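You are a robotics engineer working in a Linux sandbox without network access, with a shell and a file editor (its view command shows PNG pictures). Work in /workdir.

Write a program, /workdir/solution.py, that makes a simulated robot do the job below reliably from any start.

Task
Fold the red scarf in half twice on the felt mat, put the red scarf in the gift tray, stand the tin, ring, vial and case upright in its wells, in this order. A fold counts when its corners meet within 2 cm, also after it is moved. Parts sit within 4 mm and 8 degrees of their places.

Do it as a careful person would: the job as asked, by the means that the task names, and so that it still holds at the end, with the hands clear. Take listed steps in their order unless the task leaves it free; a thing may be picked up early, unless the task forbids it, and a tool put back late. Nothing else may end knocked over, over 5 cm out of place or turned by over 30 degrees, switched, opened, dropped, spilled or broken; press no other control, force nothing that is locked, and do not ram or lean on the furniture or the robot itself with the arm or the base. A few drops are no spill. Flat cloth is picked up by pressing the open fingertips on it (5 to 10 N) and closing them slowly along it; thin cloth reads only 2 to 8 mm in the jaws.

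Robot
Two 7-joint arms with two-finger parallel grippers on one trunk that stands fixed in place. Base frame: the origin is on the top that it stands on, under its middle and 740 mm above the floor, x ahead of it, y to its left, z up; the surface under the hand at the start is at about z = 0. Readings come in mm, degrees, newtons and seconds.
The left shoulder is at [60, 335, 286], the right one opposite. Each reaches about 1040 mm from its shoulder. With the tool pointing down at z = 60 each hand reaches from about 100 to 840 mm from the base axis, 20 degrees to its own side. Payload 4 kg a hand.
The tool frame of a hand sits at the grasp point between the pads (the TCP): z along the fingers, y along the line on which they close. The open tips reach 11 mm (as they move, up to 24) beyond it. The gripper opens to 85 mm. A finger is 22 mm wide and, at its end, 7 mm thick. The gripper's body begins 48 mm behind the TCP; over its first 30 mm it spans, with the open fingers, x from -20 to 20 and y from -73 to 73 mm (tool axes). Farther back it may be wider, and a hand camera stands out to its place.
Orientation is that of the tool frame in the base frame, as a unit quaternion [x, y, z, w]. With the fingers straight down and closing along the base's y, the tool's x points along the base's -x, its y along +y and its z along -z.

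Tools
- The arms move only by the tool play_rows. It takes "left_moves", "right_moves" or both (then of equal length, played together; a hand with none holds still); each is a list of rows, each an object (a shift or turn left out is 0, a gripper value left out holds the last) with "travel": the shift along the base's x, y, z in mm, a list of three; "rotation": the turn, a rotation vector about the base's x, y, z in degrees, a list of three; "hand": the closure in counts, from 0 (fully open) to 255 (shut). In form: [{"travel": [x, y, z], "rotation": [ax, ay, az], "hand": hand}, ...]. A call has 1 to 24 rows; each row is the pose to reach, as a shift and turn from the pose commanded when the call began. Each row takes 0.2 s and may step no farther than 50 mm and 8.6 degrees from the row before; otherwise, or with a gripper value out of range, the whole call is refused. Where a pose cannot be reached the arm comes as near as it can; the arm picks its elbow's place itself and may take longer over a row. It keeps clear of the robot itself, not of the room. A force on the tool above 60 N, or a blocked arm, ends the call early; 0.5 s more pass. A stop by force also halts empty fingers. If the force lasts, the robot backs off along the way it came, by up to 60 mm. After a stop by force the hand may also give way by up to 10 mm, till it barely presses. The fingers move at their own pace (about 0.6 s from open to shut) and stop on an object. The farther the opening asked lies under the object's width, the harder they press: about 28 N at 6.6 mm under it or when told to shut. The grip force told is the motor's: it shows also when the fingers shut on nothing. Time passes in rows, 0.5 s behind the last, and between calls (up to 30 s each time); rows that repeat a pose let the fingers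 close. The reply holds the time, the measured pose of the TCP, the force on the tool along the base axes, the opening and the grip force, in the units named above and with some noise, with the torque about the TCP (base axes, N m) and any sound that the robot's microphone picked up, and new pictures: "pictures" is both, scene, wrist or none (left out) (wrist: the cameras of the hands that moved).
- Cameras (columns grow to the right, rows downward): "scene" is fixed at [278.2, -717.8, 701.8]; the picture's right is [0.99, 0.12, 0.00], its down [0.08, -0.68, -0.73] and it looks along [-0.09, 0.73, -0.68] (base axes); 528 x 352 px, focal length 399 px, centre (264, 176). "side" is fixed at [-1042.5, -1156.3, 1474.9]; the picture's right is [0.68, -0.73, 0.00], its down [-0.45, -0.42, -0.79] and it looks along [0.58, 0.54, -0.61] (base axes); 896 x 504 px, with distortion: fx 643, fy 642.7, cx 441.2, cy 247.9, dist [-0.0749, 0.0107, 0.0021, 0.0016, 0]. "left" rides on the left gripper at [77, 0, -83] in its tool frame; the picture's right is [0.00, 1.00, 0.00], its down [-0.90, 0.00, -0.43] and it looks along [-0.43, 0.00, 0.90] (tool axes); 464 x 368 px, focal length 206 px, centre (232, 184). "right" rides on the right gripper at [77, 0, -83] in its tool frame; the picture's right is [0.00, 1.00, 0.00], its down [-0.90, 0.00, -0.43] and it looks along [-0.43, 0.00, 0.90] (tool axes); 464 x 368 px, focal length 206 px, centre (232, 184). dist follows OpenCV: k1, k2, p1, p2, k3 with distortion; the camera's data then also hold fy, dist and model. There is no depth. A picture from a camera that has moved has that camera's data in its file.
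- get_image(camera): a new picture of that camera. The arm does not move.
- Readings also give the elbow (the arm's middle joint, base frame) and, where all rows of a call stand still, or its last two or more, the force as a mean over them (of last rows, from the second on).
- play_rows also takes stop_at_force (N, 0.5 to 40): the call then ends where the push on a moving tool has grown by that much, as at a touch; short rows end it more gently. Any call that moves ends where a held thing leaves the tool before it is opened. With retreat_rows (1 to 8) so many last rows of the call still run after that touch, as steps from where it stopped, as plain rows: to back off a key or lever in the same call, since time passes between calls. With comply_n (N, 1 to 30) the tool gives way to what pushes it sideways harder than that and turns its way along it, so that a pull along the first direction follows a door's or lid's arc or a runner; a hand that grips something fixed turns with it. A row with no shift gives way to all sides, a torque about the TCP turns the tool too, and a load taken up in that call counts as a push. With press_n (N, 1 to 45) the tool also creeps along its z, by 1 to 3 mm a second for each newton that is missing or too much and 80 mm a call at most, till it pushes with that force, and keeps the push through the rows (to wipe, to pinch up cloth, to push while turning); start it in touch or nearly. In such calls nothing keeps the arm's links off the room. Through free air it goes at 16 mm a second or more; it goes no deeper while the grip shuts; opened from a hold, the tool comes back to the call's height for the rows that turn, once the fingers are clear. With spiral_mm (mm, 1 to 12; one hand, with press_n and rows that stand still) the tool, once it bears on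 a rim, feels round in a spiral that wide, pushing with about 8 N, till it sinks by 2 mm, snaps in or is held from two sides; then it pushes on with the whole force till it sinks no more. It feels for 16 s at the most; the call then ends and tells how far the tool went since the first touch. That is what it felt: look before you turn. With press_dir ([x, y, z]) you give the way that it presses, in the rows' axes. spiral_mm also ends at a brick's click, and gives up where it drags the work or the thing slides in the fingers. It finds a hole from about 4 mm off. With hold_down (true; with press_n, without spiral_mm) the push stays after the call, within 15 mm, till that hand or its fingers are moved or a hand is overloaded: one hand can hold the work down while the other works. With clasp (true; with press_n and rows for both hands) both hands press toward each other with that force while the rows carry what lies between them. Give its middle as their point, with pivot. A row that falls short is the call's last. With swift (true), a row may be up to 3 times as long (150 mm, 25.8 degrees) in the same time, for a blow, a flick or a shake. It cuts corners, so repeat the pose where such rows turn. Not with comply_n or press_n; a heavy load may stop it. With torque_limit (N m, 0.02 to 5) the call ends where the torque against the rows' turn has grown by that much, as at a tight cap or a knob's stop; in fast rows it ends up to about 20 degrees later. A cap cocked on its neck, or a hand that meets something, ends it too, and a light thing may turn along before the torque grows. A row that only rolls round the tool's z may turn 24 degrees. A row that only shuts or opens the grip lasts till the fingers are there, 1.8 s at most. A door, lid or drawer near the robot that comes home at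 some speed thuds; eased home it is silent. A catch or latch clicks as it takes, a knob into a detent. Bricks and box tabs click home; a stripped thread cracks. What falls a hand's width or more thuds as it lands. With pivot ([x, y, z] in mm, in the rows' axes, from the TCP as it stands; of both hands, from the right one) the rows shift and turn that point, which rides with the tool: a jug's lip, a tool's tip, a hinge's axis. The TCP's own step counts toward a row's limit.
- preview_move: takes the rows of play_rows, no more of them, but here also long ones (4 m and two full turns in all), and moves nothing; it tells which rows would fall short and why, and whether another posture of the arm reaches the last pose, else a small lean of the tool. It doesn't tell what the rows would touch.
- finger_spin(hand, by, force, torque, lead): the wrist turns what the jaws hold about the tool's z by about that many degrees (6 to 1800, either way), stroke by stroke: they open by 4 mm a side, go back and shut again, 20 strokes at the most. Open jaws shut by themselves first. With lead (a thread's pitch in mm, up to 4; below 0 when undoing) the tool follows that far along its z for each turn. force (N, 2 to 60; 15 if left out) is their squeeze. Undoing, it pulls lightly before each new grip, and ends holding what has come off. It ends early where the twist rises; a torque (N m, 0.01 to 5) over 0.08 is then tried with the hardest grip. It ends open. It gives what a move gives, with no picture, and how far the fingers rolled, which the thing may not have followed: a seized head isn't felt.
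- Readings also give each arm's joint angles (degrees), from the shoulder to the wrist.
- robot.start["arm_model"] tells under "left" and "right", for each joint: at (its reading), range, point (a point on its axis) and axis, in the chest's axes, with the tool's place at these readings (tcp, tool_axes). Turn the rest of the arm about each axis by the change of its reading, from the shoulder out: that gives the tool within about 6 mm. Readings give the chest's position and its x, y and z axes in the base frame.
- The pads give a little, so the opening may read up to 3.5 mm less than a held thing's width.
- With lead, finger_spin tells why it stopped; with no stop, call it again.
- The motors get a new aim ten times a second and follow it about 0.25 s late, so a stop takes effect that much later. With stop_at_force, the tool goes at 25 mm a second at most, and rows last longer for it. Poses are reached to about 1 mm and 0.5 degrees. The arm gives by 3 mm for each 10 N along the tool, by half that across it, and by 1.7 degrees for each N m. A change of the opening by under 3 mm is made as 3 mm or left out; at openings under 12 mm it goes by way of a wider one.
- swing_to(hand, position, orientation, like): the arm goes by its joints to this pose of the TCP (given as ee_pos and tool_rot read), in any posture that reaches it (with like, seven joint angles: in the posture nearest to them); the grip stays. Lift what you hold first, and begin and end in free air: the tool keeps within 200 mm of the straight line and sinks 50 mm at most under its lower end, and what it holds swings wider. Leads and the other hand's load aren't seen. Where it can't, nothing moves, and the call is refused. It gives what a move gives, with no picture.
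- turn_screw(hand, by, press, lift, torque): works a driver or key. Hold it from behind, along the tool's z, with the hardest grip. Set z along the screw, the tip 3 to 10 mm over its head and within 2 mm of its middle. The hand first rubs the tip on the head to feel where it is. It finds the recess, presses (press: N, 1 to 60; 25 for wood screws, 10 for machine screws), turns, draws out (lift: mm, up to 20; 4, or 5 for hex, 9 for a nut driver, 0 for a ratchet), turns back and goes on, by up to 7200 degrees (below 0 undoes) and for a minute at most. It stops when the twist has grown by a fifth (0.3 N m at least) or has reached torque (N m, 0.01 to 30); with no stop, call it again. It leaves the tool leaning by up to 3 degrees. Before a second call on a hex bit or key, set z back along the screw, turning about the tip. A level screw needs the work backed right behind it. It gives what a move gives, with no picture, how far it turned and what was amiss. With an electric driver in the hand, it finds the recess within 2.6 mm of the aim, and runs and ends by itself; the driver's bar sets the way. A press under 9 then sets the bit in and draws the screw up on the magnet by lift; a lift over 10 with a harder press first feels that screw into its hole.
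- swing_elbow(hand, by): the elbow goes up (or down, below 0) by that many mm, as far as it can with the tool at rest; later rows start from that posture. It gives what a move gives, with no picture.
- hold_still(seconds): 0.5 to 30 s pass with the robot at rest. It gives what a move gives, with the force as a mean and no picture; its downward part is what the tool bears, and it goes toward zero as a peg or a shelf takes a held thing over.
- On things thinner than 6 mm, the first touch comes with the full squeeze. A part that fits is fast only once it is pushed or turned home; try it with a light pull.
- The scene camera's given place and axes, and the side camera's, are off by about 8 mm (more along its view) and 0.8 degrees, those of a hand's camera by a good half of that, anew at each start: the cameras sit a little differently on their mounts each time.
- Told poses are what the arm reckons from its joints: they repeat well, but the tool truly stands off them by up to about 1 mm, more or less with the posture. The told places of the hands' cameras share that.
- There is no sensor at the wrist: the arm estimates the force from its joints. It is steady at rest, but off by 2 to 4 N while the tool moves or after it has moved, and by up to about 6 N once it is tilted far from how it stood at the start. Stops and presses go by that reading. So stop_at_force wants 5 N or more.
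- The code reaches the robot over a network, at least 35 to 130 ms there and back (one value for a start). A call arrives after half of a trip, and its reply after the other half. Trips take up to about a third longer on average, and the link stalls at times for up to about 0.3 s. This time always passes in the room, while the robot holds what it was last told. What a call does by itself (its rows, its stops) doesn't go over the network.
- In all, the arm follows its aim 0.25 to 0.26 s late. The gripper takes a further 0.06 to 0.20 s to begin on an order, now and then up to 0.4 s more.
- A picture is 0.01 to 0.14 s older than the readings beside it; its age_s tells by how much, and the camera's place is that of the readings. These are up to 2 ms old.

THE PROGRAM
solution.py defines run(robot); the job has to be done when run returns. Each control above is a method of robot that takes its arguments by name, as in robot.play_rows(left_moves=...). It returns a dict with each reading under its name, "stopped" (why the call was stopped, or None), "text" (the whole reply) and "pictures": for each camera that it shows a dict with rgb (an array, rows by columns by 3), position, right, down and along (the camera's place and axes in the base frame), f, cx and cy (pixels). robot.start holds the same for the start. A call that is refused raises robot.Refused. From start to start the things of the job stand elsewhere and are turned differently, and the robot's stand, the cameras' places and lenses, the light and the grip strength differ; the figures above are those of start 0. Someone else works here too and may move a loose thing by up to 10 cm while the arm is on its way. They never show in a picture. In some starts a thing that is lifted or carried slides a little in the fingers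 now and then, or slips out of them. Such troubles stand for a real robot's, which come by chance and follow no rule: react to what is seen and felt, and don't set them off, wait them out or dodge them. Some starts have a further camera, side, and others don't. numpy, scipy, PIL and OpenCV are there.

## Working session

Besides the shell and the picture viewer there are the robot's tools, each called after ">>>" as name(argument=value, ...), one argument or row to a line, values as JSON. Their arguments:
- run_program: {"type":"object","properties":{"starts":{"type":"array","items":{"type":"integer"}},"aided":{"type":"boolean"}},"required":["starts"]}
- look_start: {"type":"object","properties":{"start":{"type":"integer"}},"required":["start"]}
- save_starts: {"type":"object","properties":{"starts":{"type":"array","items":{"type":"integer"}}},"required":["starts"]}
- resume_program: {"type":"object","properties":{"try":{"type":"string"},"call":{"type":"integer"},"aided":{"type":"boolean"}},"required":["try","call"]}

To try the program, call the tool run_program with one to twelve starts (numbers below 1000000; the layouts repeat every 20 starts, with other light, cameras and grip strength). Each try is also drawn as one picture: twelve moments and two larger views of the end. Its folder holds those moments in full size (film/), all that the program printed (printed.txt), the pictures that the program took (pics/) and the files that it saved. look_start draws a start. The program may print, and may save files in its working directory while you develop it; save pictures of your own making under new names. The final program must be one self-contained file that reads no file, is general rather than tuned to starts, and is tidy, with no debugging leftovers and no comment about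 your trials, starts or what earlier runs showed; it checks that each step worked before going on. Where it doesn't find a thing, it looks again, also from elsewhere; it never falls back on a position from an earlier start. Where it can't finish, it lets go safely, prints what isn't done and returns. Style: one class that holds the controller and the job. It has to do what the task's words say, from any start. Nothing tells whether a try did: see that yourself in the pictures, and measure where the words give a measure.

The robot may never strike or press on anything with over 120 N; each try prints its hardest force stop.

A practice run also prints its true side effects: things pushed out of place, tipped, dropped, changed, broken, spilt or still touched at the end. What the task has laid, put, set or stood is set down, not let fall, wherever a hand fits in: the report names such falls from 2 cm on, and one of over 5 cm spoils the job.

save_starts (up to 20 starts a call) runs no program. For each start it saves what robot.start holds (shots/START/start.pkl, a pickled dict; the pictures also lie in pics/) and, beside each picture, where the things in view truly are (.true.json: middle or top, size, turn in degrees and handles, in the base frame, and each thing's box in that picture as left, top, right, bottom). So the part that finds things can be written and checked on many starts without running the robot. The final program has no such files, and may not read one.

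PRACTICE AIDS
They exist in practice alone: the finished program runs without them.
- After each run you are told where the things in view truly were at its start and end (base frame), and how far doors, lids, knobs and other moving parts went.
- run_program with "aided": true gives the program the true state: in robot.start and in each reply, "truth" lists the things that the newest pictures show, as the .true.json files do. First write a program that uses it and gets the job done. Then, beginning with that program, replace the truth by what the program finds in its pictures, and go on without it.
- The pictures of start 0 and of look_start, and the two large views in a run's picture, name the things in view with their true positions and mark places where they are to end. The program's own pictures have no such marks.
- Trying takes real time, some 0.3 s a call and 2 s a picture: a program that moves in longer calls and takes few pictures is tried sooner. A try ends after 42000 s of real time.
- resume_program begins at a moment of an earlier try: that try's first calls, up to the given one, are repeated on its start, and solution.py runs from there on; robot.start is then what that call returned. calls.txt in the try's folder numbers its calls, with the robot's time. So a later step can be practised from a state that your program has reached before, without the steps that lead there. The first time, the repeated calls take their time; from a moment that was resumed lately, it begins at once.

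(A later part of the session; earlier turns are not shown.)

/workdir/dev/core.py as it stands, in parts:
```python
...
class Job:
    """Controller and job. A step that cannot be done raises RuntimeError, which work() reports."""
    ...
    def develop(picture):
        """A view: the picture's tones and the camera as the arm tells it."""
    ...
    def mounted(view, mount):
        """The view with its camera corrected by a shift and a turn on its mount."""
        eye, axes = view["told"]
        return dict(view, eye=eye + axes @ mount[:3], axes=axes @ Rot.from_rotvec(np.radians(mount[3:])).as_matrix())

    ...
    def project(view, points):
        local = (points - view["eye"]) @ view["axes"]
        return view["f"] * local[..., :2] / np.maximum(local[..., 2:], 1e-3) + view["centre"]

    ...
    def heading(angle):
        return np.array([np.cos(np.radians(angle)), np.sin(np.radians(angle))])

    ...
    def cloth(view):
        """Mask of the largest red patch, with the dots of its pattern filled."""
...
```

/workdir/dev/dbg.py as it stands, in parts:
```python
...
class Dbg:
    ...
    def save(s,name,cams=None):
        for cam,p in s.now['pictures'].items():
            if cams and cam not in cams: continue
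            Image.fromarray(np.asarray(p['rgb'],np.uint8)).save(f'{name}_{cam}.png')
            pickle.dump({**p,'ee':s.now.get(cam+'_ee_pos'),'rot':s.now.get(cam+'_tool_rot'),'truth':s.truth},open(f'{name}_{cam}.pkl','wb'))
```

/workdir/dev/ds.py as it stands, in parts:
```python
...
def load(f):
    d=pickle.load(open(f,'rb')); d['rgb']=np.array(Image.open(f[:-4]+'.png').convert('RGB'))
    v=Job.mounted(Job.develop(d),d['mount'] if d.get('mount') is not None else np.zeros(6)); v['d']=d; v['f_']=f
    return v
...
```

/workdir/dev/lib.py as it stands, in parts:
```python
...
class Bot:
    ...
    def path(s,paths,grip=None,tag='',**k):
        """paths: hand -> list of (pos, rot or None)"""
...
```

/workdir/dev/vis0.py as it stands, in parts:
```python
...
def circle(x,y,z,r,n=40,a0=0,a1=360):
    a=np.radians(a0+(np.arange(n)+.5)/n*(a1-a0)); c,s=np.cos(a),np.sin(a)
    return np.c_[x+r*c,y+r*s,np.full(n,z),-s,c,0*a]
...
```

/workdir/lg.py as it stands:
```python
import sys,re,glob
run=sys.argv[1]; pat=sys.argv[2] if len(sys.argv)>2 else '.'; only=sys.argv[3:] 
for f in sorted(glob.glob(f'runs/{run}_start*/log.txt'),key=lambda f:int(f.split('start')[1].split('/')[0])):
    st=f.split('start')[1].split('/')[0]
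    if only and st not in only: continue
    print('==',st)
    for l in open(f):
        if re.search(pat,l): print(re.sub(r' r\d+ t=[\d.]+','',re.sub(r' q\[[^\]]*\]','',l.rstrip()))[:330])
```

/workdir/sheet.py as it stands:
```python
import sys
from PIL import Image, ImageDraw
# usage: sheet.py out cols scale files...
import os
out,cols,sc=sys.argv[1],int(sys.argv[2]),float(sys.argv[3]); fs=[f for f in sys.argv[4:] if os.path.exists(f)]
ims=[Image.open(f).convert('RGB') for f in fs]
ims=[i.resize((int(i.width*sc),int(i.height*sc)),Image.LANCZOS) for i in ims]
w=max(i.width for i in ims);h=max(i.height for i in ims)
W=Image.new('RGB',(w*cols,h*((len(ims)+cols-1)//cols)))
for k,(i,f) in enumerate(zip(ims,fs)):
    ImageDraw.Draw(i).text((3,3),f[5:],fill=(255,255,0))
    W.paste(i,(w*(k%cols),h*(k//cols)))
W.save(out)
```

```bash
cd /workdir && cat dev/p4_parts.py dev/wrap.py solution.py cl.sh
```

```text
    # ------------------------------------------------------------------ handling the parts

    def measure_wells(self):
        for _ in range(2):
            above = self.within("right", self.insert[:2] + self.turned([30, 0], self.insert[5]), 240, 640)
            views = list(filter(None, [self.view_from("right", above, 130.0, yaw + self.insert[5]) for yaw in (270, 180)]))
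            if views:
                pose, support = self.fit(views, "insert", self.snap(views[-1], "insert", self.insert, 12)[0])
                if support > 0.6:
                    self.insert = pose
                    return
            self.find_tray()
        raise RuntimeError("the wells cannot be made out")

    def well(self, name):
        return self.insert[:2] + self.turned([PARTS[name][2], 0], self.insert[5])

    def note_parts(self, view):
        """Notes where the parts that are not in the tray yet stand in this view."""
        found = {name: self.find_part(view, name) for name in PARTS if name not in self.done}
        self.loose.update({name: pose for name, pose in found.items() if pose is not None})

    def search(self, name):
        """Looks at the table round the tray, from one place after the other, until the part shows."""
        self.loose.pop(name, None)
        for offset in ((120, -70), (-60, -110), (260, -110), (60, 90), (-200, -80), (330, 60)):
            point = self.within("right", self.insert[:2] + self.turned(offset, self.insert[5]), 320, 600)
            if np.linalg.norm(point) > 230:
                view = self.view_from("right", point, 330.0, 180.0 + self.bearing(point - self.shoulder["right"][:2]))
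                if view:
                    self.note_parts(view)
                if name in self.loose:
                    return
        raise RuntimeError(f"the {name} is not in sight")

    def holding(self, name, foot, yaw, tilt):
        """The pose of the hand that holds a part with its foot here: the fingers leave its lowest 10 mm free."""
        rot = self.tool(yaw, tilt)
        c, s = self.heading(abs(tilt))
        return foot + (10.5 + 11 * s + 8 * c) * UP - (self.tip(PARTS[name][0]) - 8) * rot.apply(UP), rot

    def crowding(self, name, pos, rot):
        """How near the open hand comes to the other parts, the tray and the robot's own posts; 0 when clear."""
        half = PARTS[name][0] / 2 + OPEN_BY / 2 + 4
        balls = np.array([[x, s * half, 14, 5] for x in (-7, 7) for s in (-1, 1)]
                         + [[0, s * 55, -62, 24] for s in (-1, 1)] + [[84, s * 12, -86, 16] for s in (-1, 1)], float)
        spots = pos + rot.apply(balls[:, :3])
        posts = [(pose[:2], PARTS[other][0] * (0.7 if other == "case" else 0.5), PARTS[other][1])
                 for other, pose in self.loose.items() if other != name]
        posts += [(self.shoulder["right"][:2], 55, 400), (self.chest[:2], 60, 900)]
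        gaps = [np.maximum(np.linalg.norm(spots[:, :2] - place, axis=1) - radius, spots[:, 2] - top)
                for place, radius, top in posts]
        x, y = self.turned(spots[:, :2] - self.insert[:2], -self.insert[5]).T
        gaps.append(np.max([np.abs(x) - 109, np.abs(y - 107) - 150, spots[:, 2] - 30], 0))
        return float(np.clip(10 + balls[:, 3] - np.min(gaps, 0), 0, None).sum())

    def plan(self, name, pose, ruled_out):
        """Yaw at the part, yaw at the well and the tilt kept between them, so that the part stays upright."""
        def awkward(foot, yaw, tilt):
            pos, rot = self.holding(name, foot, yaw, tilt)
            twist = (yaw - self.bearing(self.wrist("right", pos, rot))) % 360
            return 10 * (self.strain("right", pos, rot) + max(0, abs(twist - 180) - 160))

        seat = np.r_[self.well(name), WELL_FLOOR]
        plans = []
        for tilt in range(0, 37, 3):
            drop = min((self.insert[5] + a for a in (180, 0)), key=lambda yaw: awkward(seat, yaw, tilt))
            for yaw in (pose[5] + np.arange(0, 360, 90) if name == "case" else np.arange(0, 360, 15)):
                if all(abs((yaw - other + 180) % 360 - 180) > 20 for other in ruled_out):
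                    cost = (tilt + awkward(seat, drop, tilt) + awkward(pose[:3], yaw, tilt)
                            + 3 * self.crowding(name, *self.holding(name, pose[:3], yaw, tilt))
                            + 6 * abs(self.heading(yaw - self.insert[5])[0]) + 0.01 * abs(yaw % 360 - 200))
                    plans.append((cost, yaw, drop, tilt))
        if not plans:
            raise RuntimeError(f"the hand cannot get at the {name}")
        return min(plans)[1:]

    def approach(self, name):
        """Comes down over a part, look by look, following it if it is moved. Gives the grasp that fits."""
        ruled_out, plan, planned, level = [], None, None, 0
        for _ in range(16):
            if name not in self.loose:
                self.rise("right", 200.0)
                self.search(name)
                level = 0
            pose = self.loose[name]
            if plan is None or np.linalg.norm(pose[:2] - planned[:2]) > 8:
                plan, planned = self.plan(name, pose, ruled_out), pose
            yaw, drop, tilt = plan
            yaw += (pose[5] - planned[5] + 45) % 90 - 45
            pos, rot = self.holding(name, pose[:3], yaw, tilt)
            if level == len(HOVERS):
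                return pose, yaw, drop, tilt
            self.rise("right", pos[2] + HOVERS[level])
            if not self.travel("right", pos + HOVERS[level] * UP, rot, grip=PARTS[name][0] + OPEN_BY):
                ruled_out.append(yaw)
                plan, level = None, 0
                continue
            view = self.look("right")
            seen = self.find_part(view, name, pose)
            if seen is None:
                del self.loose[name]
                continue
            self.loose[name] = seen
            moved = np.linalg.norm(seen[:2] - pose[:2])
            level = level + 1 if moved < (8 if level == 0 else 2.5) else 0 if moved > 8 else level
        raise RuntimeError(f"the {name} does not keep still")

    def in_hand(self, name, offset, yaw):
        """Measures the held part. Gives its foot in the tool's frame, or None if it is gone."""
        view = self.look("right")
        if self.width("right") < PARTS[name][0] - 5:
            return None
        expected = np.r_[self.pos("right") + self.ori("right").apply(offset), 0, 0, yaw]
        pose, support = self.fit([view], name, self.snap(view, name, expected, 8)[0])
        self.report(name, view, expected, pose, support)
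        return offset

    def report(self, *args):
        pass

    def pick(self, name):
        """Grips a part and lifts it. Gives its foot in the tool's frame and the hand's turn at the well, or None."""
        width = PARTS[name][0]
        pose, yaw, drop, tilt = self.approach(name)
        pos, rot = self.holding(name, pose[:3], yaw, tilt)
        self.move({"right": [(pos + (HOVERS[-1] - 4) * UP, rot)]})
        if self.move({"right": [(pos, rot)]}, step=6.0, stop_at_force=8.0):
            self.grip(["right"], width - 7)
            if abs(self.width("right") - width + 1.5) < 3.5:
                offset = self.ori("right").inv().apply(pose[:3] - self.pos("right")) * (1, 0, 1)
                self.move({"right": [pos + CARRY * UP]}, step=20.0)
                del self.loose[name]
                offset = self.in_hand(name, offset, yaw)
                if offset is not None:
                    return offset, self.tool(drop, tilt), drop
        self.grip(["right"], width + OPEN_BY)
        self.rise("right", pos[2] + HOVERS[0])
        return None

    def seat(self, name, offset, rot, yaw):
        """Carries the held part over its well and sets it in. Tells whether it went down to the well's floor."""
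        def hand(z):
            return np.r_[self.well(name), z] - rot.apply(offset), rot

        def foot():
            return (self.pos("right") + self.ori("right").apply(offset))[2]

        if not self.round_shoulder("right", *hand(CARRY)):
            return False
        self.move({"right": [hand(INSERT_TOP + 22)]})
        offset = self.in_hand(name, offset, yaw)
        if offset is None:
            return False
        self.move({"right": [hand(INSERT_TOP + 4)]})
        self.move({"right": [hand(WELL_FLOOR - 1.5)]}, step=2.0, stop_at_force=6.0)
        if foot() > INSERT_TOP - 4:
            self.rows({"right": [{}] * 3}, press_n=10.0, press_dir=[0, 0, -1], spiral_mm=4.0)
        return foot() < INSERT_TOP - 4

    def seated(self, name, view):
        """Whether a part stands in its well in this view."""
        home = np.r_[self.well(name), WELL_FLOOR, 0, 0, self.insert[5]]
        pose, support = self.fit([view], name, self.snap(view, name, home, 4)[0])
        self.report(name, view, home, pose, support)
        return support > 0.35 and np.linalg.norm(pose[:2] - home[:2]) < 3.5

    def stand(self, name):
        for _ in range(5):
            held = self.pick(name)
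            if held is None:
                continue
            went_in = self.seat(name, *held)
            self.grip(["right"], PARTS[name][0] + 8)
            self.move({"right": [self.pos("right") + 25 * UP]}, step=10.0)
            self.rise("right", 115.0)
            if self.seated(name, self.look("right")) and went_in:
                return
        raise RuntimeError(f"the {name} does not stand in its well")

    # ------------------------------------------------------------------ the job

    def let_go(self):
        """Sets down whatever a hand still holds, opens the jaws and lifts the hands."""
        for side in SIDES:
            try:
                if self.now[side + "_grip_force"] > 5 and self.width(side) > 0.25:
                    self.move({side: [np.r_[self.pos(side)[:2], 30.0]]}, step=10.0, stop_at_force=8.0)
                self.grip([side], min(85.0, self.width(side) + 25))
                self.rise(side, 200.0)
            except self.robot.Refused as refusal:
                print(f"The {side} hand could not be cleared: {refusal}")

    def work(self):
        try:
            self.survey()
            crease, angle = self.fold_once()
            self.done.append("first fold")
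            corner = self.fold_again(crease, angle)
            self.done.append("second fold")
            self.stow_scarf(corner, angle)
            self.done.append("scarf in the tray")
            self.measure_wells()
            for name in PARTS:
                self.stand(name)
                self.done.append(name)
            self.rise("right", 220.0)
            print("The scarf lies folded in the tray and the four parts stand in their wells.")
        except (RuntimeError, self.robot.Refused) as trouble:
            self.let_go()
            missing = [step for step in ("first fold", "second fold", "scarf in the tray", *PARTS)
                       if step not in self.done]
            print(f"Stopped: {trouble}. Not done: {', '.join(missing)}.")


def run(robot):
    Job(robot).work()
"""Logging subclass for practice runs; the truth is only written down, never used."""
import os,time,pickle,sys,traceback,numpy as np
from PIL import Image
import core
from core import *
_f=open('log.txt','w')
def log(*a): _f.write(' '.join(str(x) for x in a)+'\n'); _f.flush()
import re
START=int((re.findall(r'start(\d+)',os.getcwd()) or [0])[-1])
def ri(v): return str(np.round(np.array(v,float)).astype(int).tolist()).replace(' ','')
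def r1(v): return str(np.round(np.array(v,float),1).tolist()).replace(' ','')
NAMES=dict(tin='hair pin tin',ring='wooden scarf ring',vial='glitter vial',case='brooch case')
SKIP={'call','rows','follow','move','press','grip','travel','round_shoulder','swing','rise','view_from','look','carry_cloth','<listcomp>','<dictcomp>','<genexpr>'}
class W(Job):
    n=0
    def __init__(s,robot):
        super().__init__(robot); s.truth={}; s.note(robot.start); s.last={}
    def note(s,o):
        for x in o.get('truth',[]) or []: s.truth[x['name']+('_top' if 'top' in x else '')]=dict(x,n=s.n)
    def tag(s):
        f=sys._getframe(2)
        while f.f_code.co_name in SKIP: f=f.f_back
        return f.f_code.co_name
    def call(s,name,**k):
        t=time.time(); s.n+=1; tag=s.tag()
        try: o=super().call(name,**k)
        except s.robot.Refused as e:
            log(f'[{s.n} {tag} {name}] REFUSED',e); raise
        line=f"[{s.n} {tag} {name.replace('play_rows','')}] r{time.time()-t:.0f} t={o.get('clock')}"
        for h in SIDES:
            if h+'_moves' in k or k.get('hand')==h: line+=f" {h[0]}{r1(o[h+'_ee_pos'])} F{ri(o[h+'_contact_force'])} w{o[h+'_width']} g{o[h+'_grip_force']:.0f} q{ri(o[h+'_joint angles'])}"
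        s.note(o)
        for x in o.get('truth',[]) or []:
            if x['name']=='red scarf': d=f" S{ri(x['own_corners'])} top{x['top_z']:.0f} op{x['lies_open']}"
            elif x['name'] in NAMES.values() or (x['name']=='gift tray' and 'centre' in x): d=f" {x['name'].split()[-1]}{ri(x['centre'])}y{x['yaw']:.0f}t{x['tilt']:.0f}"
            else: continue
            if s.last.get(x['name'])!=d: line+=d; s.last[x['name']]=d
        log(line,*[l for l in o['text'].split('\n') if not l.startswith(('clock','left_','right_','chest','left joints allow','right joints allow','left mean','right mean','picture'))])
        for cam,p in (o.get('pictures') or {}).items():
            f=f'v{s.n:03d}_{tag}_{cam}'; Image.fromarray(np.asarray(p['rgb'],np.uint8)).save(f+'.png')
            pickle.dump({**{a:b for a,b in p.items() if a!='rgb'},'ee':o.get(cam+'_ee_pos'),'rot':o.get(cam+'_tool_rot'),'w':o.get(cam+'_width'),'truth':s.truth,'mount':s.mount.get(cam),'insert':s.insert,'done':list(s.done)},open(f+'.pkl','wb'))
        return o
    def corners(s): return np.array(s.truth['red scarf']['own_corners']) if 'red scarf' in s.truth else None
    def spread(s,name,ref=None):
        C=s.corners()
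        if C is None: return
        t=s.truth['red scarf']; D=max(np.linalg.norm(C[i]-C[j]) for i in range(4) for j in range(i))
        log('R',name,ri(C[:,:2]-(C[:,:2].mean(0) if ref is None else ref)),'z',ri(C[:,2]),'max',round(D),'top',round(t['top_z']),'op',t['lies_open'])
    def study_scarf(s,side,views):
        super().study_scarf(side,views); log('R scarf',side,r1(s.scarf[side]),'mount',r1(s.mount[side]))
    def ridge(s,h,o):
        r=super().ridge(h,o); log('R ridge',h,round(r,1),s.width(h)); return r
    def pinch(s,spots,*a):
        super().pinch(spots,*a); log('R pinch',[s.width(h) for h in spots],'g',[s.now[h+'_grip_force'] for h in spots])
    def plough(s,st):
        super().plough(st); s.spread('plough',np.array(st[-1][:2]))
    def left_behind(s,spot,inward):
        r=super().left_behind(spot,inward); s.spread(f'lifted {r:.0f} w{s.width("right")}'); return r
    def report_bay(s,x,y): log('R bay',ri([x.min(),x.max(),y.min()-BAY,y.max()-BAY]))
    def cloth_only(s):
        try:
            s.survey(); O,a=s.fold_once(); s.stow_scarf(s.fold_again(O,a),a)
        except (RuntimeError,s.robot.Refused) as e: s.let_go(); print(e)
    def fold_once(s):
        O,a=super().fold_once(); C=s.corners()
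        if C is not None: log('R lay1',ri(C[:,:2]-O),'d',ri((C[0]-C[3])[:2]),ri((C[1]-C[2])[:2]))
        return O,a
    def flip_shift(s,far,near,*a):
        r=super().flip_shift(far,near,*a); log('R seen',r1(far),r1(near),'shift',r1(r)); return r
    def fold_again(s,*a):
        r=super().fold_again(*a); s.spread('flip',r); return r
    def stow_scarf(s,*a):
        try: super().stow_scarf(*a)
        finally: s.spread('tray')
    def measure_wells(s):
        super().measure_wells(); log('R insert',r1(s.insert),s.truth.get('gift tray',{}).get('centre'))
    def plan(s,name,*a):
        r=super().plan(name,*a); log('R plan',name,ri(a[0][:2]),ri(r)); return r
    def report(s,name,view,expected,pose,support):
        t=s.truth.get(NAMES[name])
        log('R',sys._getframe(1).f_code.co_name,name,'seen',r1(pose-expected),round(support,2),*(['true',r1(np.array(t['centre'])-[0,0,PARTS[name][1]/2]-expected[:3]),'tilt',t['tilt'],'yaw',t['yaw']] if t else []))
    def stand(s,name):
        try: super().stand(name)
        finally:
            t=s.truth.get(NAMES[name]); tr=s.truth.get('gift tray')
            if t and tr: log('R END',name,ri(np.array(t['centre'])-np.r_[np.array(tr['centre'][:2])+[PARTS[name][2],-107],8+PARTS[name][1]/2]),'tilt',t['tilt'],'yaw',t['yaw'])
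    def let_go(s):
        log('R FAIL',traceback.format_exc().strip().split('\n')[-1]); super().let_go()
    def parts_only(s):
        try:
            s.survey(); s.measure_wells()
            for name in PARTS: s.stand(name); s.done.append(name)
            s.rise('right',220.)
        except (RuntimeError,s.robot.Refused) as e: s.let_go(); print(e)
import sys; sys.path.insert(0,'/workdir/dev')
from wrap import *
def run(robot):
    z=W(robot); k=START//20
    z.slope,z.lead,z.sweep=[(40.,1.,180.),(26.,.55,180.),(38.,.65,185.)][k%3]
    z.sides,z.extra=False,[0.,8.][k//3%2]
    log('R var',z.slope,z.lead,z.sweep,z.sides,z.extra); z.cloth_only()
python3 lg.py $1 '^R (var|ridge|pinch|lay1|flip|lifted|bay|tray|FAIL)' | sed 's/ op 0.*//; s/^R //; s/^lay1 .* d /lay1 /; s/RuntimeError: //; s/ g \[.*//' | awk '/^==/{printf "\n%s",$2; next} /^(var|pinch|lay1)/{$1=""; printf "%s;",$0; next} /^ridge/{printf " %s%s",substr($2,1,1),$3; next} /^bay/{printf " %s",$0; next} {printf "\n   %s",$0}'; echo
```

```bash
cd /workdir
sh cl.sh 051; for r in 039 040; do python3 lg.py $r '^R (ridge|pinch|lay1)' | sed 's/^R //; s/^lay1 .* d /lay1 /' | awk '/^==/{printf "\n%s",$2; next} /^ridge/{printf " %s%s",substr($2,1,1),$3; next} {printf " %s;",$0}'; done
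```

```text
240 40.0 1.0 180.0 False 0.0; l7.1 r4.2 [1.6, 1.6]; [-8,5] [-7,6];
   flip [[-1,7],[-9,7],[-5,-1],[-4,6]] z [4,3,4,4] max 9 top 23
   lifted 43 w3.1 [[3,3],[0,-3],[-4,-3],[1,2]] z [52,47,51,50] max 9 top 84 bay [-69,105,-86,85]
   tray [[5,1],[-3,0],[-4,-3],[1,1]] z [6,4,4,4] max 10 top 43
260 26.0 0.55 180.0 False 0.0; l1.1 r0.6 l7.8 r1.3 r2.3 r8.8 [1.6, 3.6];
   FAIL the scarf slipped out of the fingers
280 38.0 0.65 185.0 False 0.0; l6.2 r3.6 [1.6, 1.6]; [-4,4] [-5,3];
   flip [[1,1],[-1,7],[0,2],[-13,-1]] z [4,3,4,4] max 14 top 30
   lifted 38 w2.7 [[2,2],[4,4],[2,2],[-8,-8]] z [53,50,50,54] max 16 top 86 bay [-84,97,-88,86]
   tray [[2,2],[3,4],[1,2],[-7,-8]] z [5,4,4,7] max 16 top 35
300 40.0 1.0 180.0 False 8.0; l0.9 r0.3 l6.6 r3.6 r8.1 [2.4, 1.6]; [0,12] [2,11];
   flip [[0,17],[-11,15],[-19,-1],[-3,26]] z [12,3,3,6] max 32 top 26
   lifted 39 w3.1 [[8,11],[-2,1],[-12,-22],[7,10]] z [58,48,54,48] max 39 top 83 bay [-63,95,-91,84]
   tray [[13,6],[-5,4],[-9,-24],[2,13]] z [7,4,4,4] max 39 top 37
320 26.0 0.55 180.0 False 8.0; l2.4 r3.9 [1.7, 4.3]; [-1,7] [4,7];
   flip [[-3,0],[0,18],[-11,4],[-18,-1]] z [11,3,3,4] max 26 top 24
   lifted 32 w2.4 [[-1,0],[12,9],[-2,-1],[-8,-9]] z [59,48,50,49] max 27 top 83 bay [-70,107,-89,88]
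   tray [[3,-2],[9,12],[-3,-2],[-10,-8]] z [10,4,6,4] max 27 top 43
340 38.0 0.65 185.0 False 8.0; l6.4 r3.2 [1.6, 1.6]; [-11,7] [0,7];
   flip [[-1,2],[-3,11],[-6,3],[-12,0]] z [5,3,3,4] max 14 top 31
   lifted 22 w2.9 [[1,2],[8,6],[-1,0],[-7,-6]] z [56,49,53,55] max 20 top 90
   lifted 34 w1.6 [[-26,20],[38,-12],[33,-26],[-44,16]] z [52,3,3,24] max 90 top 83 bay [-128,63,-119,184]
   tray [[50,-88],[-30,94],[-37,85],[16,-92]] z [4,29,9,8] max 200 top 54
   FAIL the scarf does not lie inside the tray's bay
360 40.0 1.0 180.0 False 0.0; l7.2 r3.1 [1.5, 3.0]; [-9,3] [-15,3];
   flip [[-7,4],[-12,9],[-1,5],[-15,0]] z [5,3,4,4] max 15 top 39
   lifted 30 w2.2 [[0,1],[1,0],[4,5],[-5,-5]] z [58,51,52,51] max 13 top 87 bay [-89,94,-90,84]
   tray [[2,-2],[0,0],[2,6],[-4,-5]] z [10,5,7,4] max 13 top 42
380 26.0 0.55 180.0 False 0.0; l5.5 r4.5 [1.5, 1.5]; [-4,6] [-4,6];
   flip [[-1,3],[-6,15],[-6,6],[-14,0]] z [4,3,4,3] max 17 top 23
   lifted 40 w2.9 [[2,2],[5,4],[1,2],[-7,-8]] z [51,50,51,51] max 17 top 86 bay [-80,96,-88,86]
   tray [[4,2],[5,5],[1,0],[-9,-8]] z [4,5,4,4] max 19 top 37
400 38.0 0.65 185.0 False 0.0; l6.3 r4.2 [3.9, 2.1]; [-12,9] [0,9];
   flip [[-8,0],[2,8],[1,-1],[-15,-1]] z [4,3,4,4] max 19 top 24
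   lifted 40 w2.7 [[-3,-2],[8,5],[1,3],[-7,-6]] z [50,47,49,49] max 19 top 81 bay [-95,89,-97,83]
   tray [[-2,0],[7,6],[0,1],[-6,-6]] z [4,4,7,5] max 18 top 42
420 40.0 1.0 180.0 False 8.0; l5.7 r4.8 [1.6, 1.6]; [-11,9] [0,8];
   flip [[-4,-1],[0,7],[-1,-1],[-13,0]] z [4,3,4,4] max 15 top 28
   lifted 45 w2.4 [[-1,-1],[6,6],[1,1],[-5,-5]] z [54,51,52,55] max 16 top 89 bay [-78,98,-96,73]
   tray [[3,-2],[2,8],[0,2],[-4,-8]] z [4,4,4,4] max 17 top 42
440 26.0 0.55 180.0 False 8.0; l6.4 r4.3 [1.6, 1.6]; [-2,5] [-4,4];
   flip [[-1,0],[-4,11],[-2,6],[-10,0]] z [4,3,4,4] max 13 top 23
   lifted 37 w3.1 [[-2,0],[6,3],[1,2],[-6,-4]] z [51,46,48,48] max 14 top 86 bay [-69,105,-95,81]
   tray [[0,-1],[4,6],[-1,3],[-3,-7]] z [6,4,6,4] max 15 top 42
460 38.0 0.65 185.0 False 8.0; l5.7 r1.7 r3.2 [1.6, 2.0]; [-8,10] [3,10];
   flip [[0,5],[-13,12],[-20,0],[-13,4]] z [3,3,3,3] max 21 top 31
   lifted 39 w2.3 [[5,8],[3,4],[-5,-12],[-2,0]] z [52,48,47,50] max 23 top 82 bay [-81,95,-84,87]
   tray [[11,2],[2,6],[-9,-9],[-4,1]] z [6,4,6,7] max 23 top 39

1 l0.5 r0.9 l2.1 r2.9 l6.7 l5.6 pinch [1.2, 1.7] g [16.2, 21.2]; lay1 [-31,19] [-13,19];
2 l6.3 r4.9 pinch [1.5, 1.5] g [29.2, 28.5]; lay1 [-11,9] [0,9];
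3 l4.4 r3.7 pinch [1.5, 1.5] g [21.0, 20.8]; lay1 [-3,6] [1,6];
5 l4.3 r6.1 pinch [1.5, 1.5] g [35.9, 35.4]; lay1 [-10,8] [0,7];
7 l5.5 r6.9 pinch [1.6, 2.1] g [35.5, 4.7]; lay1 [-13,9] [-2,9];
8 l7.3 r3.8 pinch [1.6, 1.6] g [29.7, 30.0]; lay1 [-7,5] [-3,6];
10 l6.2 r3.3 pinch [1.6, 1.6] g [32.9, 33.0]; lay1 [-10,7] [-4,7];
13 l6.0 r4.0 pinch [1.6, 1.6] g [25.0, 24.1]; lay1 [-6,4] [-5,4];
17 l7.4 r3.9 pinch [1.5, 1.9] g [43.7, 6.8]; lay1 [-10,6] [-9,5];
18 l5.5 r3.9 pinch [1.6, 1.6] g [36.6, 35.7]; lay1 [-10,6] [-5,6];
180 l7.4 r1.2 r6.1 pinch [3.2, 1.4] g [2.7, 20.2]; lay1 [-7,11] [-2,11];
760 l7.3 r4.3 pinch [2.0, 1.6] g [6.0, 27.4]; lay1 [-8,5] [-9,5];
0 l4.8 r5.4 pinch [1.6, 1.6] g [27.5, 27.8]; lay1 [0,4] [-3,4];
20 l6.2 r4.9 pinch [1.6, 1.6] g [32.9, 32.6]; lay1 [-2,8] [3,8];
40 l5.8 r3.2 pinch [2.0, 4.8] g [6.1, 2.6]; lay1 [-6,5] [1,5];
60 l6.2 r3.6 pinch [1.6, 1.6] g [34.1, 32.3]; lay1 [-10,6] [-8,6];
80 l6.2 r3.8 pinch [1.5, 1.5] g [30.7, 31.2]; lay1 [-10,4] [-10,4];
100 l4.6 r3.4 pinch [1.3, 3.5] g [25.7, 2.9]; lay1 [-5,5] [-11,7];
120 l5.8 r4.8 pinch [1.5, 1.5] g [42.2, 41.5]; lay1 [-11,6] [-11,5];
140 l6.5 r5.8 pinch [2.1, 1.5] g [5.4, 27.7]; lay1 [-11,8] [0,8];
160 l4.2 r4.9 pinch [1.7, 1.7] g [43.7, 16.5]; lay1 [-5,4] [-7,4];
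180 l7.6 r3.2 pinch [6.1, 1.4] g [2.6, 22.1]; lay1 [-12,2] [-12,2];
200 l6.9 r5.3 pinch [1.7, 1.7] g [41.9, 43.0]; lay1 [-3,5] [-3,6];
220 l5.2 r3.1 pinch [1.6, 1.6] g [34.5, 34.3]; lay1 [-5,4] [-4,4];
```

```bash
cd /workdir && ls runs | tail -15; for s in 240 260 300 460 340; do echo == $s; grep -E 'pinch|squeeze|ridge' runs/051_start$s/log.txt | sed 's/ q\[[^]]*\]//g; s/ S\[.*//' | cut -c1-190 | head -12; done
```

```text
048_start7
049_start7
050_start7
051_start240
051_start260
051_start280
051_start300
051_start320
051_start340
051_start360
051_start380
051_start400
051_start420
051_start440
051_start460
== 240
[28 pinch ] r2 t=73.3 l[401.1,514.1,27.7] F[0,0,3] w31.9 g0 r[400.9,193.1,27.5] F[-2,2,4] w31.6 g0
[29 pinch ] r4 t=74.7 l[402.1,514.4,27.1] F[-5,-3,40] w34.0 g7 r[402.4,193.4,27.1] F[-8,-9,36] w33.6 g8
[30 squeeze ] r5 t=76.0 l[401.4,514.6,28.1] F[-6,-2,40] w17.6 g10 r[404.1,196.9,28.1] F[-7,-6,33] w17.2 g7
[31 pinch ] r8 t=77.9 l[400.8,514.5,28.2] F[0,2,9] w15.1 g2 r[403.0,195.2,28.3] F[-1,4,7] w14.8 g0
[32 ridge ] r3 t=78.7 l[400.8,514.5,28.2] F[0,2,9] w15.1 g2
R ridge left 7.1 15.1
[33 ridge ] r4 t=79.7 r[403.0,195.2,28.3] F[0,4,7] w14.8 g1
R ridge right 4.2 14.8
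[34 pinch ] r7 t=81.2 l[400.0,513.8,27.9] F[-2,0,9] w1.6 g38 r[401.6,195.7,28.2] F[-5,4,8] w1.6 g38
R pinch [1.6, 1.6] g [37.8, 37.5]
== 260
[28 pinch ] r4 t=73.8 l[400.8,514.6,27.6] F[1,1,2] w32.4 g0 r[397.4,193.1,28.4] F[2,2,0] w32.4 g0
[29 pinch ] r6 t=75.7 l[401.9,514.7,26.9] F[-4,-2,41] w35.2 g7 r[399.2,193.9,26.8] F[-4,-8,34] w35.2 g6
[30 squeeze ] r5 t=77.0 l[403.3,515.5,28.2] F[-4,-2,42] w21.2 g12 r[399.1,197.1,27.9] F[-5,-5,37] w18.5 g8
[31 pinch ] r5 t=78.3 l[401.6,515.1,28.3] F[1,2,8] w14.8 g2 r[398.0,196.4,28.2] F[0,7,9] w15.2 g1
[32 ridge ] r3 t=79.1 l[401.6,515.1,28.3] F[1,2,8] w14.8 g2
R ridge left 1.1 14.8
[33 ridge ] r3 t=80.1 r[398.0,196.4,28.2] F[0,7,9] w15.2 g1
R ridge right 0.6 15.2
[34 squeeze ] r7 t=81.9 l[399.8,514.6,27.3] F[-1,1,6] w32.8 g0 r[397.6,194.5,27.2] F[0,4,7] w32.8 g0
[35 pinch ] r3 t=82.9 l[399.2,514.1,44.6] F[0,0,-1] w32.4 g0 r[397.3,192.5,40.7] F[0,2,-2] w32.4 g0
[36 pinch ] r2 t=83.9 l[400.5,515.0,27.6] F[0,2,-1] w32.4 g0 r[398.5,192.4,28.1] F[0,3,-2] w32.4 g0
[37 pinch ] r7 t=85.8 l[402.0,515.1,26.6] F[-5,-2,42] w36.4 g8 r[400.1,193.1,26.6] F[-5,-8,33] w36.0 g7
== 300
[28 pinch ] r4 t=68.9 l[400.3,514.5,27.4] F[0,0,3] w32.4 g0 r[399.9,190.7,27.6] F[0,0,0] w31.9 g0
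[29 pinch ] r7 t=70.8 l[401.4,514.9,26.6] F[-5,-4,42] w35.2 g7 r[401.5,191.3,27.2] F[-5,-13,34] w35.2 g6
[30 squeeze ] r5 t=72.0 l[400.9,515.2,28.1] F[-8,-3,42] w19.6 g10 r[403.4,195.1,28.3] F[-4,-8,34] w17.6 g7
[31 pinch ] r5 t=73.1 l[399.4,515.1,28.3] F[-2,1,8] w14.8 g2 r[402.4,195.0,28.7] F[2,2,9] w15.1 g2
[32 ridge ] r3 t=73.9 l[399.4,515.1,28.3] F[-2,1,8] w14.8 g2
R ridge left 0.9 14.8
[33 ridge ] r5 t=74.8 r[402.4,195.0,28.7] F[2,2,9] w15.1 g2
R ridge right 0.3 15.1
[34 squeeze ] r6 t=76.5 l[400.3,514.7,27.2] F[-1,0,7] w31.9 g0 r[400.1,194.1,26.7] F[1,2,6] w34.0 g0
[35 pinch ] r2 t=77.3 l[398.9,514.2,44.8] F[-1,1,0] w31.6 g0 r[399.5,190.6,40.2] F[0,0,-2] w31.9 g0
[36 pinch ] r2 t=78.3 l[400.5,514.0,27.6] F[-1,0,2] w31.6 g0 r[400.3,192.7,28.0] F[4,1,1] w32.4 g0
[37 pinch ] r7 t=80.1 l[401.6,514.4,26.6] F[-6,-5,41] w36.4 g8 r[401.6,192.5,26.9] F[-3,-11,34] w36.0 g7
== 460
[28 pinch ] r4 t=71.0 l[399.5,514.3,27.3] F[0,-1,2] w31.6 g0 r[399.6,190.7,27.5] F[0,2,1] w32.4 g0
[29 pinch ] r7 t=72.9 l[400.6,514.4,26.7] F[-6,-3,41] w34.3 g9 r[400.2,191.2,26.9] F[-7,-11,37] w33.9 g8
[30 squeeze ] r6 t=74.4 l[400.6,514.9,28.0] F[-4,-5,41] w17.6 g10 r[403.0,194.2,27.9] F[-4,-6,36] w16.4 g7
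[31 pinch ] r5 t=75.5 l[400.1,514.9,28.2] F[2,-1,8] w15.2 g2 r[401.7,193.5,27.9] F[1,3,9] w14.4 g0
[32 ridge ] r3 t=76.3 l[400.1,514.9,28.3] F[2,0,8] w15.2 g1
R ridge left 5.7 15.2
[33 ridge ] r3 t=77.2 r[401.6,193.5,27.9] F[1,3,8] w14.4 g1
R ridge right 1.7 14.4
[34 pinch ] r6 t=78.7 l[399.7,514.8,28.0] F[1,-1,7] w1.6 g38
[35 squeeze ] r6 t=80.2 r[399.9,192.1,26.9] F[1,1,6] w32.4 g0
[36 pinch ] r3 t=81.0 r[398.9,190.1,42.4] F[-2,1,-1] w32.0 g0
[37 pinch ] r4 t=82.0 r[399.8,191.8,27.4] F[-1,7,14] w32.4 g0
== 340
[27 pinch ] r4 t=70.4 l[400.2,512.9,27.4] F[-1,-1,1] w31.7 g0 r[399.4,191.6,27.4] F[-3,0,3] w31.7 g0
[28 pinch ] r5 t=71.8 l[401.6,513.0,26.4] F[-7,-5,41] w34.0 g8 r[400.5,192.3,26.8] F[-9,-14,38] w34.0 g8
[29 squeeze ] r5 t=73.1 l[402.5,513.6,27.7] F[-6,-4,42] w15.7 g5 r[402.4,195.7,28.0] F[-4,-7,35] w16.0 g7
[30 pinch ] r4 t=74.2 l[401.6,513.4,28.1] F[0,0,9] w14.0 g0 r[401.1,194.8,28.3] F[0,3,10] w14.0 g0
[31 ridge ] r3 t=75.0 l[401.6,513.4,28.1] F[0,0,9] w14.0 g0
R ridge left 6.4 14.0
[32 ridge ] r3 t=75.8 r[401.1,194.8,28.3] F[0,4,10] w14.0 g0
R ridge right 3.2 14.0
[33 pinch ] r7 t=77.3 l[401.0,512.6,27.8] F[-1,0,7] w1.6 g41 r[401.1,194.1,28.0] F[0,2,8] w1.6 g41
R pinch [1.6, 1.6] g [41.3, 41.1]
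```

```bash
cd /workdir && cat dev/flips.py; python3 dev/flips.py 051; python3 lg.py 051 '^R (seen|lay1)' | paste - - - | sed 's/R //g'
```

```text
import re,glob,sys,numpy as np
for r in sys.argv[1:]:
  for f in sorted(glob.glob(f'/workdir/runs/{r}_start*/log.txt')):
    L=open(f).read().split('\n'); S=None; pre=None; seq=[]
    for l in L:
        m=re.search(r' S(\[\[.*?\]\]) top(\d+)',l)
        if m: S=np.array(eval(m.group(1))); top=m.group(2)
        if l.startswith('R lay1'): pre=S.copy(); O=S[0,:2]-np.array(eval(l.split()[2]))[0]; t0=top; w=None
        if pre is not None and 'fold_again' in l and re.search(r' l\[',l):
            seq.append((re.search(r' l\[.*?\] F(\[.*?\]) w([\d.]+)',l).groups(),S.copy(),top))
        if l.startswith('R flip'):
            P=pre[:,:2]-O; Q=S[:,:2]-O; M=P*[1,-1]; a=seq[0][1][:,:2]-O
            print(f[14:-8].replace('_start',' ').ljust(8),'d0',Q[0]-M[0],'d3',Q[3]-M[3],'d1',Q[1]-P[1],'| held d0',a[0]-M[0],'d3',a[3]-M[3],'z',seq[0][1][[0,3],2],'w',seq[0][0][1],'top',top); break
051 240  d0 [4 1] d3 [-7 -5] d1 [0 0] | held d0 [42 31] d3 [34 30] z [3 3] w 1.6 top 23
051 280  d0 [-2 -3] d3 [-20  -9] d1 [-2  2] | held d0 [ 70 103] d3 [44 87] z [3 3] w 1.6 top 30
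051 300  d0 [1 1] d3 [-2 -2] d1 [-1 -1] | held d0 [41 32] d3 [37 27] z [10  5] w 1.9 top 26
051 320  d0 [-6 -7] d3 [-22 -15] d1 [-5 -1] | held d0 [ 84 122] d3 [ 70 107] z [8 3] w 1.7 top 24
051 340  d0 [ 3 -2] d3 [-19 -11] d1 [-2  1] | held d0 [70 92] d3 [44 73] z [3 3] w 1.6 top 31
051 360  d0 [ 1 -5] d3 [-16 -12] d1 [0 0] | held d0 [39 28] d3 [26 22] z [3 3] w 1.5 top 39
051 380  d0 [-1 -5] d3 [-18 -14] d1 [-4  3] | held d0 [ 84 122] d3 [ 71 110] z [4 3] w 1.5 top 23
051 400  d0 [5 1] d3 [-14  -9] d1 [ 0 -1] | held d0 [71 92] d3 [54 79] z [3 3] w 1.5 top 24
051 420  d0 [3 0] d3 [-17  -8] d1 [-1  1] | held d0 [41 35] d3 [23 28] z [3 3] w 1.6 top 28
051 440  d0 [-4 -5] d3 [-15 -10] d1 [-5  1] | held d0 [ 79 125] d3 [ 70 118] z [4 3] w 1.6 top 23
051 460  d0 [ 3 -1] d3 [-18 -12] d1 [-2  1] | held d0 [69 87] d3 [49 69] z [3 3] w 1.6 top 31
== 240	lay1 [[148,180],[144,-179],[151,-185],[156,175]] d [-8,5] [-7,6]	seen [157.8,179.9] [152.1,-183.6] shift [0.0,2.0]
== 260	== 280	lay1 [[157,181],[155,-180],[160,-183],[161,177]] d [-4,4] [-5,3]
seen [159.8,179.2] [159.2,-182.2] shift [0.0,2.0]	== 300	lay1 [[145,180],[136,-180],[134,-191],[145,168]] d [0,12] [2,11]
seen [144.4,179.6] [134.4,-190.1] shift [0.0,2.0]	== 320	lay1 [[158,186],[160,-174],[156,-181],[159,179]] d [-1,7] [4,7]
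seen [157.9,187.9] [159.8,-180.5] shift [0.0,2.0]	== 340	lay1 [[151,183],[154,-177],[154,-184],[162,176]] d [-11,7] [0,7]
seen [158.5,182.3] [154.3,-182.8] shift [0.0,2.0]	== 360	lay1 [[149,180],[145,-180],[160,-183],[158,177]] d [-9,3] [-15,3]
seen [158.4,178.8] [158.2,-181.8] shift [0.0,2.0]	== 380	lay1 [[155,182],[153,-178],[157,-184],[159,176]] d [-4,6] [-4,6]
seen [158.5,180.6] [157.6,-182.0] shift [0.0,2.0]	== 400	lay1 [[146,185],[161,-175],[161,-184],[158,176]] d [-12,9] [0,9]
seen [157.1,183.0] [160.5,-182.3] shift [0.0,2.0]	== 420	lay1 [[150,184],[158,-177],[158,-185],[161,175]] d [-11,9] [0,8]
seen [160.4,183.4] [157.4,-182.6] shift [0.0,2.0]	== 440	lay1 [[155,183],[153,-178],[157,-182],[157,178]] d [-2,5] [-4,4]
seen [157.5,180.9] [156.9,-182.2] shift [0.0,2.0]	== 460	lay1 [[154,182],[146,-177],[143,-187],[162,172]] d [-8,10] [3,10]
seen [159.6,179.8] [145.3,-186.1] shift [0.0,2.0]		
```

```bash
cd /workdir && ls runs/051_start340/*.png | tail -8; python3 sheet.py /tmp/a.png 3 1 $(ls runs/051_start340/*left_behind*.png) runs/051_start360/*left_behind*.png runs/051_start420/*left_behind*.png runs/051_start320/*left_behind*.png $(ls runs/039_start*/*left_behind*.png | head -1); python3 lg.py 039 '^R (lifted)' | cut -c1-110
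```

```text
runs/051_start340/v023_study_scarf_right.png
runs/051_start340/v031_ridge_left.png
runs/051_start340/v032_ridge_right.png
runs/051_start340/v040_outline_right.png
runs/051_start340/v048_outline_right.png
runs/051_start340/v055_left_behind_right.png
runs/051_start340/v065_left_behind_right.png
runs/051_start340/v073_stow_scarf_right.png
== 1
== 2
R lifted 39 w2.1 [[0,0],[4,4],[0,0],[-4,-4]] z [61,52,53,58] max 13 top 79 op 0.16
== 3
R lifted 39 w2.4 [[6,6],[4,4],[-4,-4],[-5,-6]] z [55,49,49,62] max 19 top 84 op 0.16
== 5
R lifted 38 w3.2 [[2,2],[6,6],[-3,-2],[-6,-6]] z [51,49,49,56] max 18 top 83 op 0.15
== 7
R lifted 15 w2.1 [[-17,10],[48,-33],[-15,12],[-17,10]] z [71,3,51,51] max 103 top 76 op 0.22
R lifted 21 w1.6 [[-23,29],[22,-12],[2,-9],[0,-7]] z [61,3,4,4] max 84 top 70 op 0.22
== 8
R lifted 43 w2.3 [[1,1],[3,3],[-2,-2],[-2,-2]] z [57,52,52,56] max 8 top 84 op 0.15
== 10
R lifted 40 w2.8 [[2,2],[2,2],[-4,-4],[-1,0]] z [53,51,53,54] max 9 top 84 op 0.16
== 13
R lifted 41 w2.9 [[-2,-1],[8,4],[0,1],[-6,-4]] z [52,50,52,55] max 17 top 85 op 0.16
== 17
R lifted 21 w1.9 [[-15,13],[46,-35],[-16,9],[-15,14]] z [54,3,47,51] max 93 top 86 op 0.21
== 18
R lifted 33 w2.9 [[3,33],[4,-6],[-3,-14],[-3,-13]] z [93,51,52,62] max 63 top 93 op 0.15
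== 180
R lifted 39 w2.5 [[2,3],[-2,1],[-2,-7],[2,3]] z [50,51,50,51] max 10 top 81 op 0.16
== 760
R lifted 38 w2.4 [[-1,0],[5,3],[-2,-1],[-3,-2]] z [60,49,51,55] max 13 top 79 op 0.15
```

View /tmp/a.png

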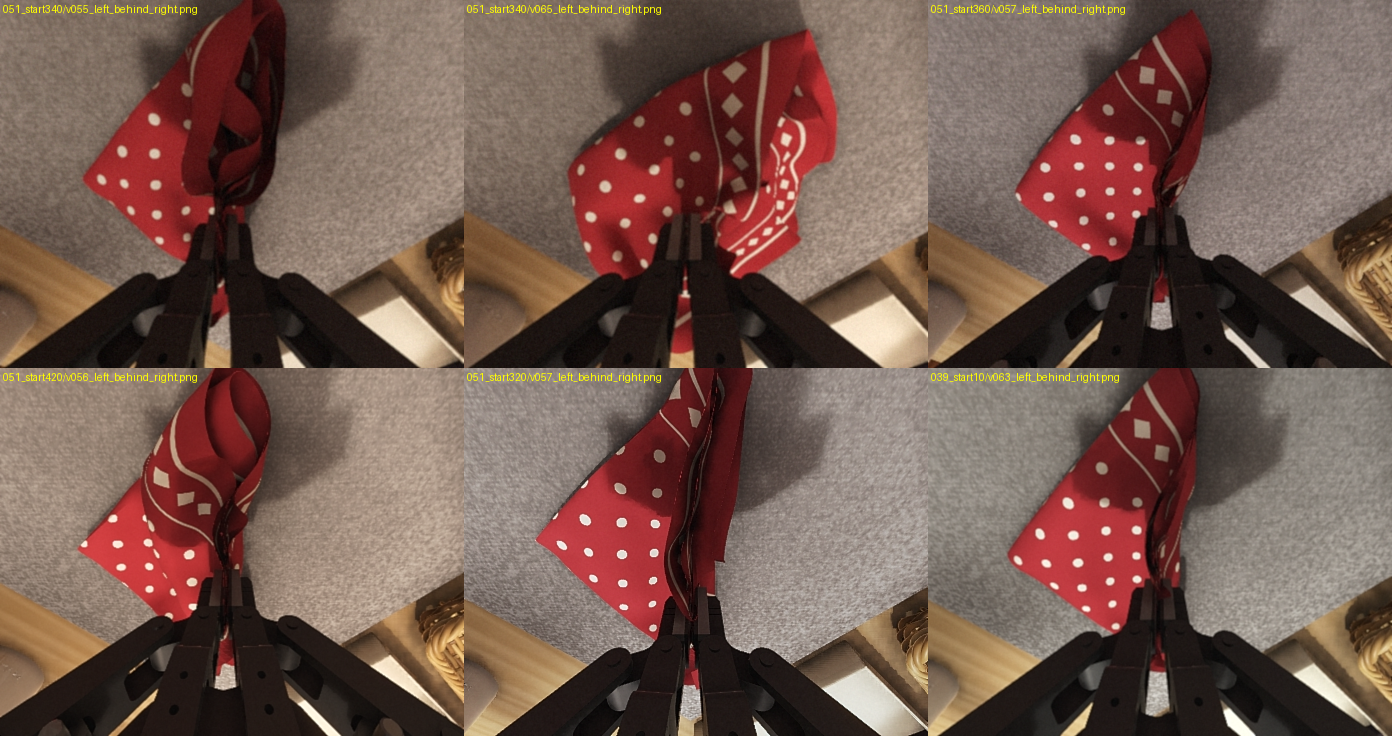

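```bash
cd /workdir && cat dev/ds.py; cat > /tmp/t.py <<'E'
import sys; sys.path.insert(0,'/workdir/dev')
import pickle,glob,numpy as np,cv2
from PIL import Image
from core import Job
fs=sorted(glob.glob('runs/051_start340/*left_behind*.pkl'))[:1]+sorted(glob.glob('runs/039_start7/*left_behind*.pkl'))+sorted(glob.glob('runs/039_start17/*left_behind*.pkl'))+sorted(glob.glob('runs/051_start360/*left_behind*.pkl'))
out=[]
for f in fs[:6]:
    p=pickle.load(open(f,'rb')); p['rgb']=np.array(Image.open(f[:-4]+'.png'))
    v=Job.mounted(Job.develop(p),p['mount']); m=Job.cloth(v)
    im=p['rgb'].copy(); cs=cv2.findContours(m,cv2.RETR_EXTERNAL,cv2.CHAIN_APPROX_NONE)[0]; cv2.drawContours(im,cs,-1,(0,255,0),1)
    spot=np.array(p['ee'][:2])-55*Job.heading(135)
    px=Job.project(v,np.r_[spot,3.5]); cv2.circle(im,tuple(int(a) for a in px),3,(0,0,255),-1)
    out.append(im)
while len(out)<6: out.append(out[0]*0)
Image.fromarray(np.vstack([np.hstack(out[:3]),np.hstack(out[3:])])).save('/tmp/a.png')
E
python3 /tmp/t.py
```

```text
"""dataset of saved right-hand views with truth"""
import glob,pickle,numpy as np,sys,re
from PIL import Image
sys.path.insert(0,'/workdir/dev')
import core
from core import *
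NAMES=dict(tin='hair pin tin',ring='wooden scarf ring',vial='glitter vial',case='brooch case')
def job():
    j=Job.__new__(Job); j.done=[]; j.loose={}; j.insert=None; j.chest=np.array([0,0,286.]); j.shoulder={'right':np.array([60,-335,286.]),'left':np.array([60,335,286.])}
    return j
def load(f):
    d=pickle.load(open(f,'rb')); d['rgb']=np.array(Image.open(f[:-4]+'.png').convert('RGB'))
    v=Job.mounted(Job.develop(d),d['mount'] if d.get('mount') is not None else np.zeros(6)); v['d']=d; v['f_']=f
    return v
def files(runs,tags):
    return [f for r in runs for f in sorted(glob.glob(f'/workdir/runs/{r}_start*/v*_right.pkl')) if re.search(tags,f.split('/')[-1])]
def true(v,name):
    t=v['d']['truth'].get(NAMES[name]); n=int(re.search(r'/v(\d+)_',v['f_']).group(1))
    if t is None: return None
    return dict(t,foot=np.array(t['centre'])-[0,0,PARTS[name][1]/2],fresh=t['n']==n)
```

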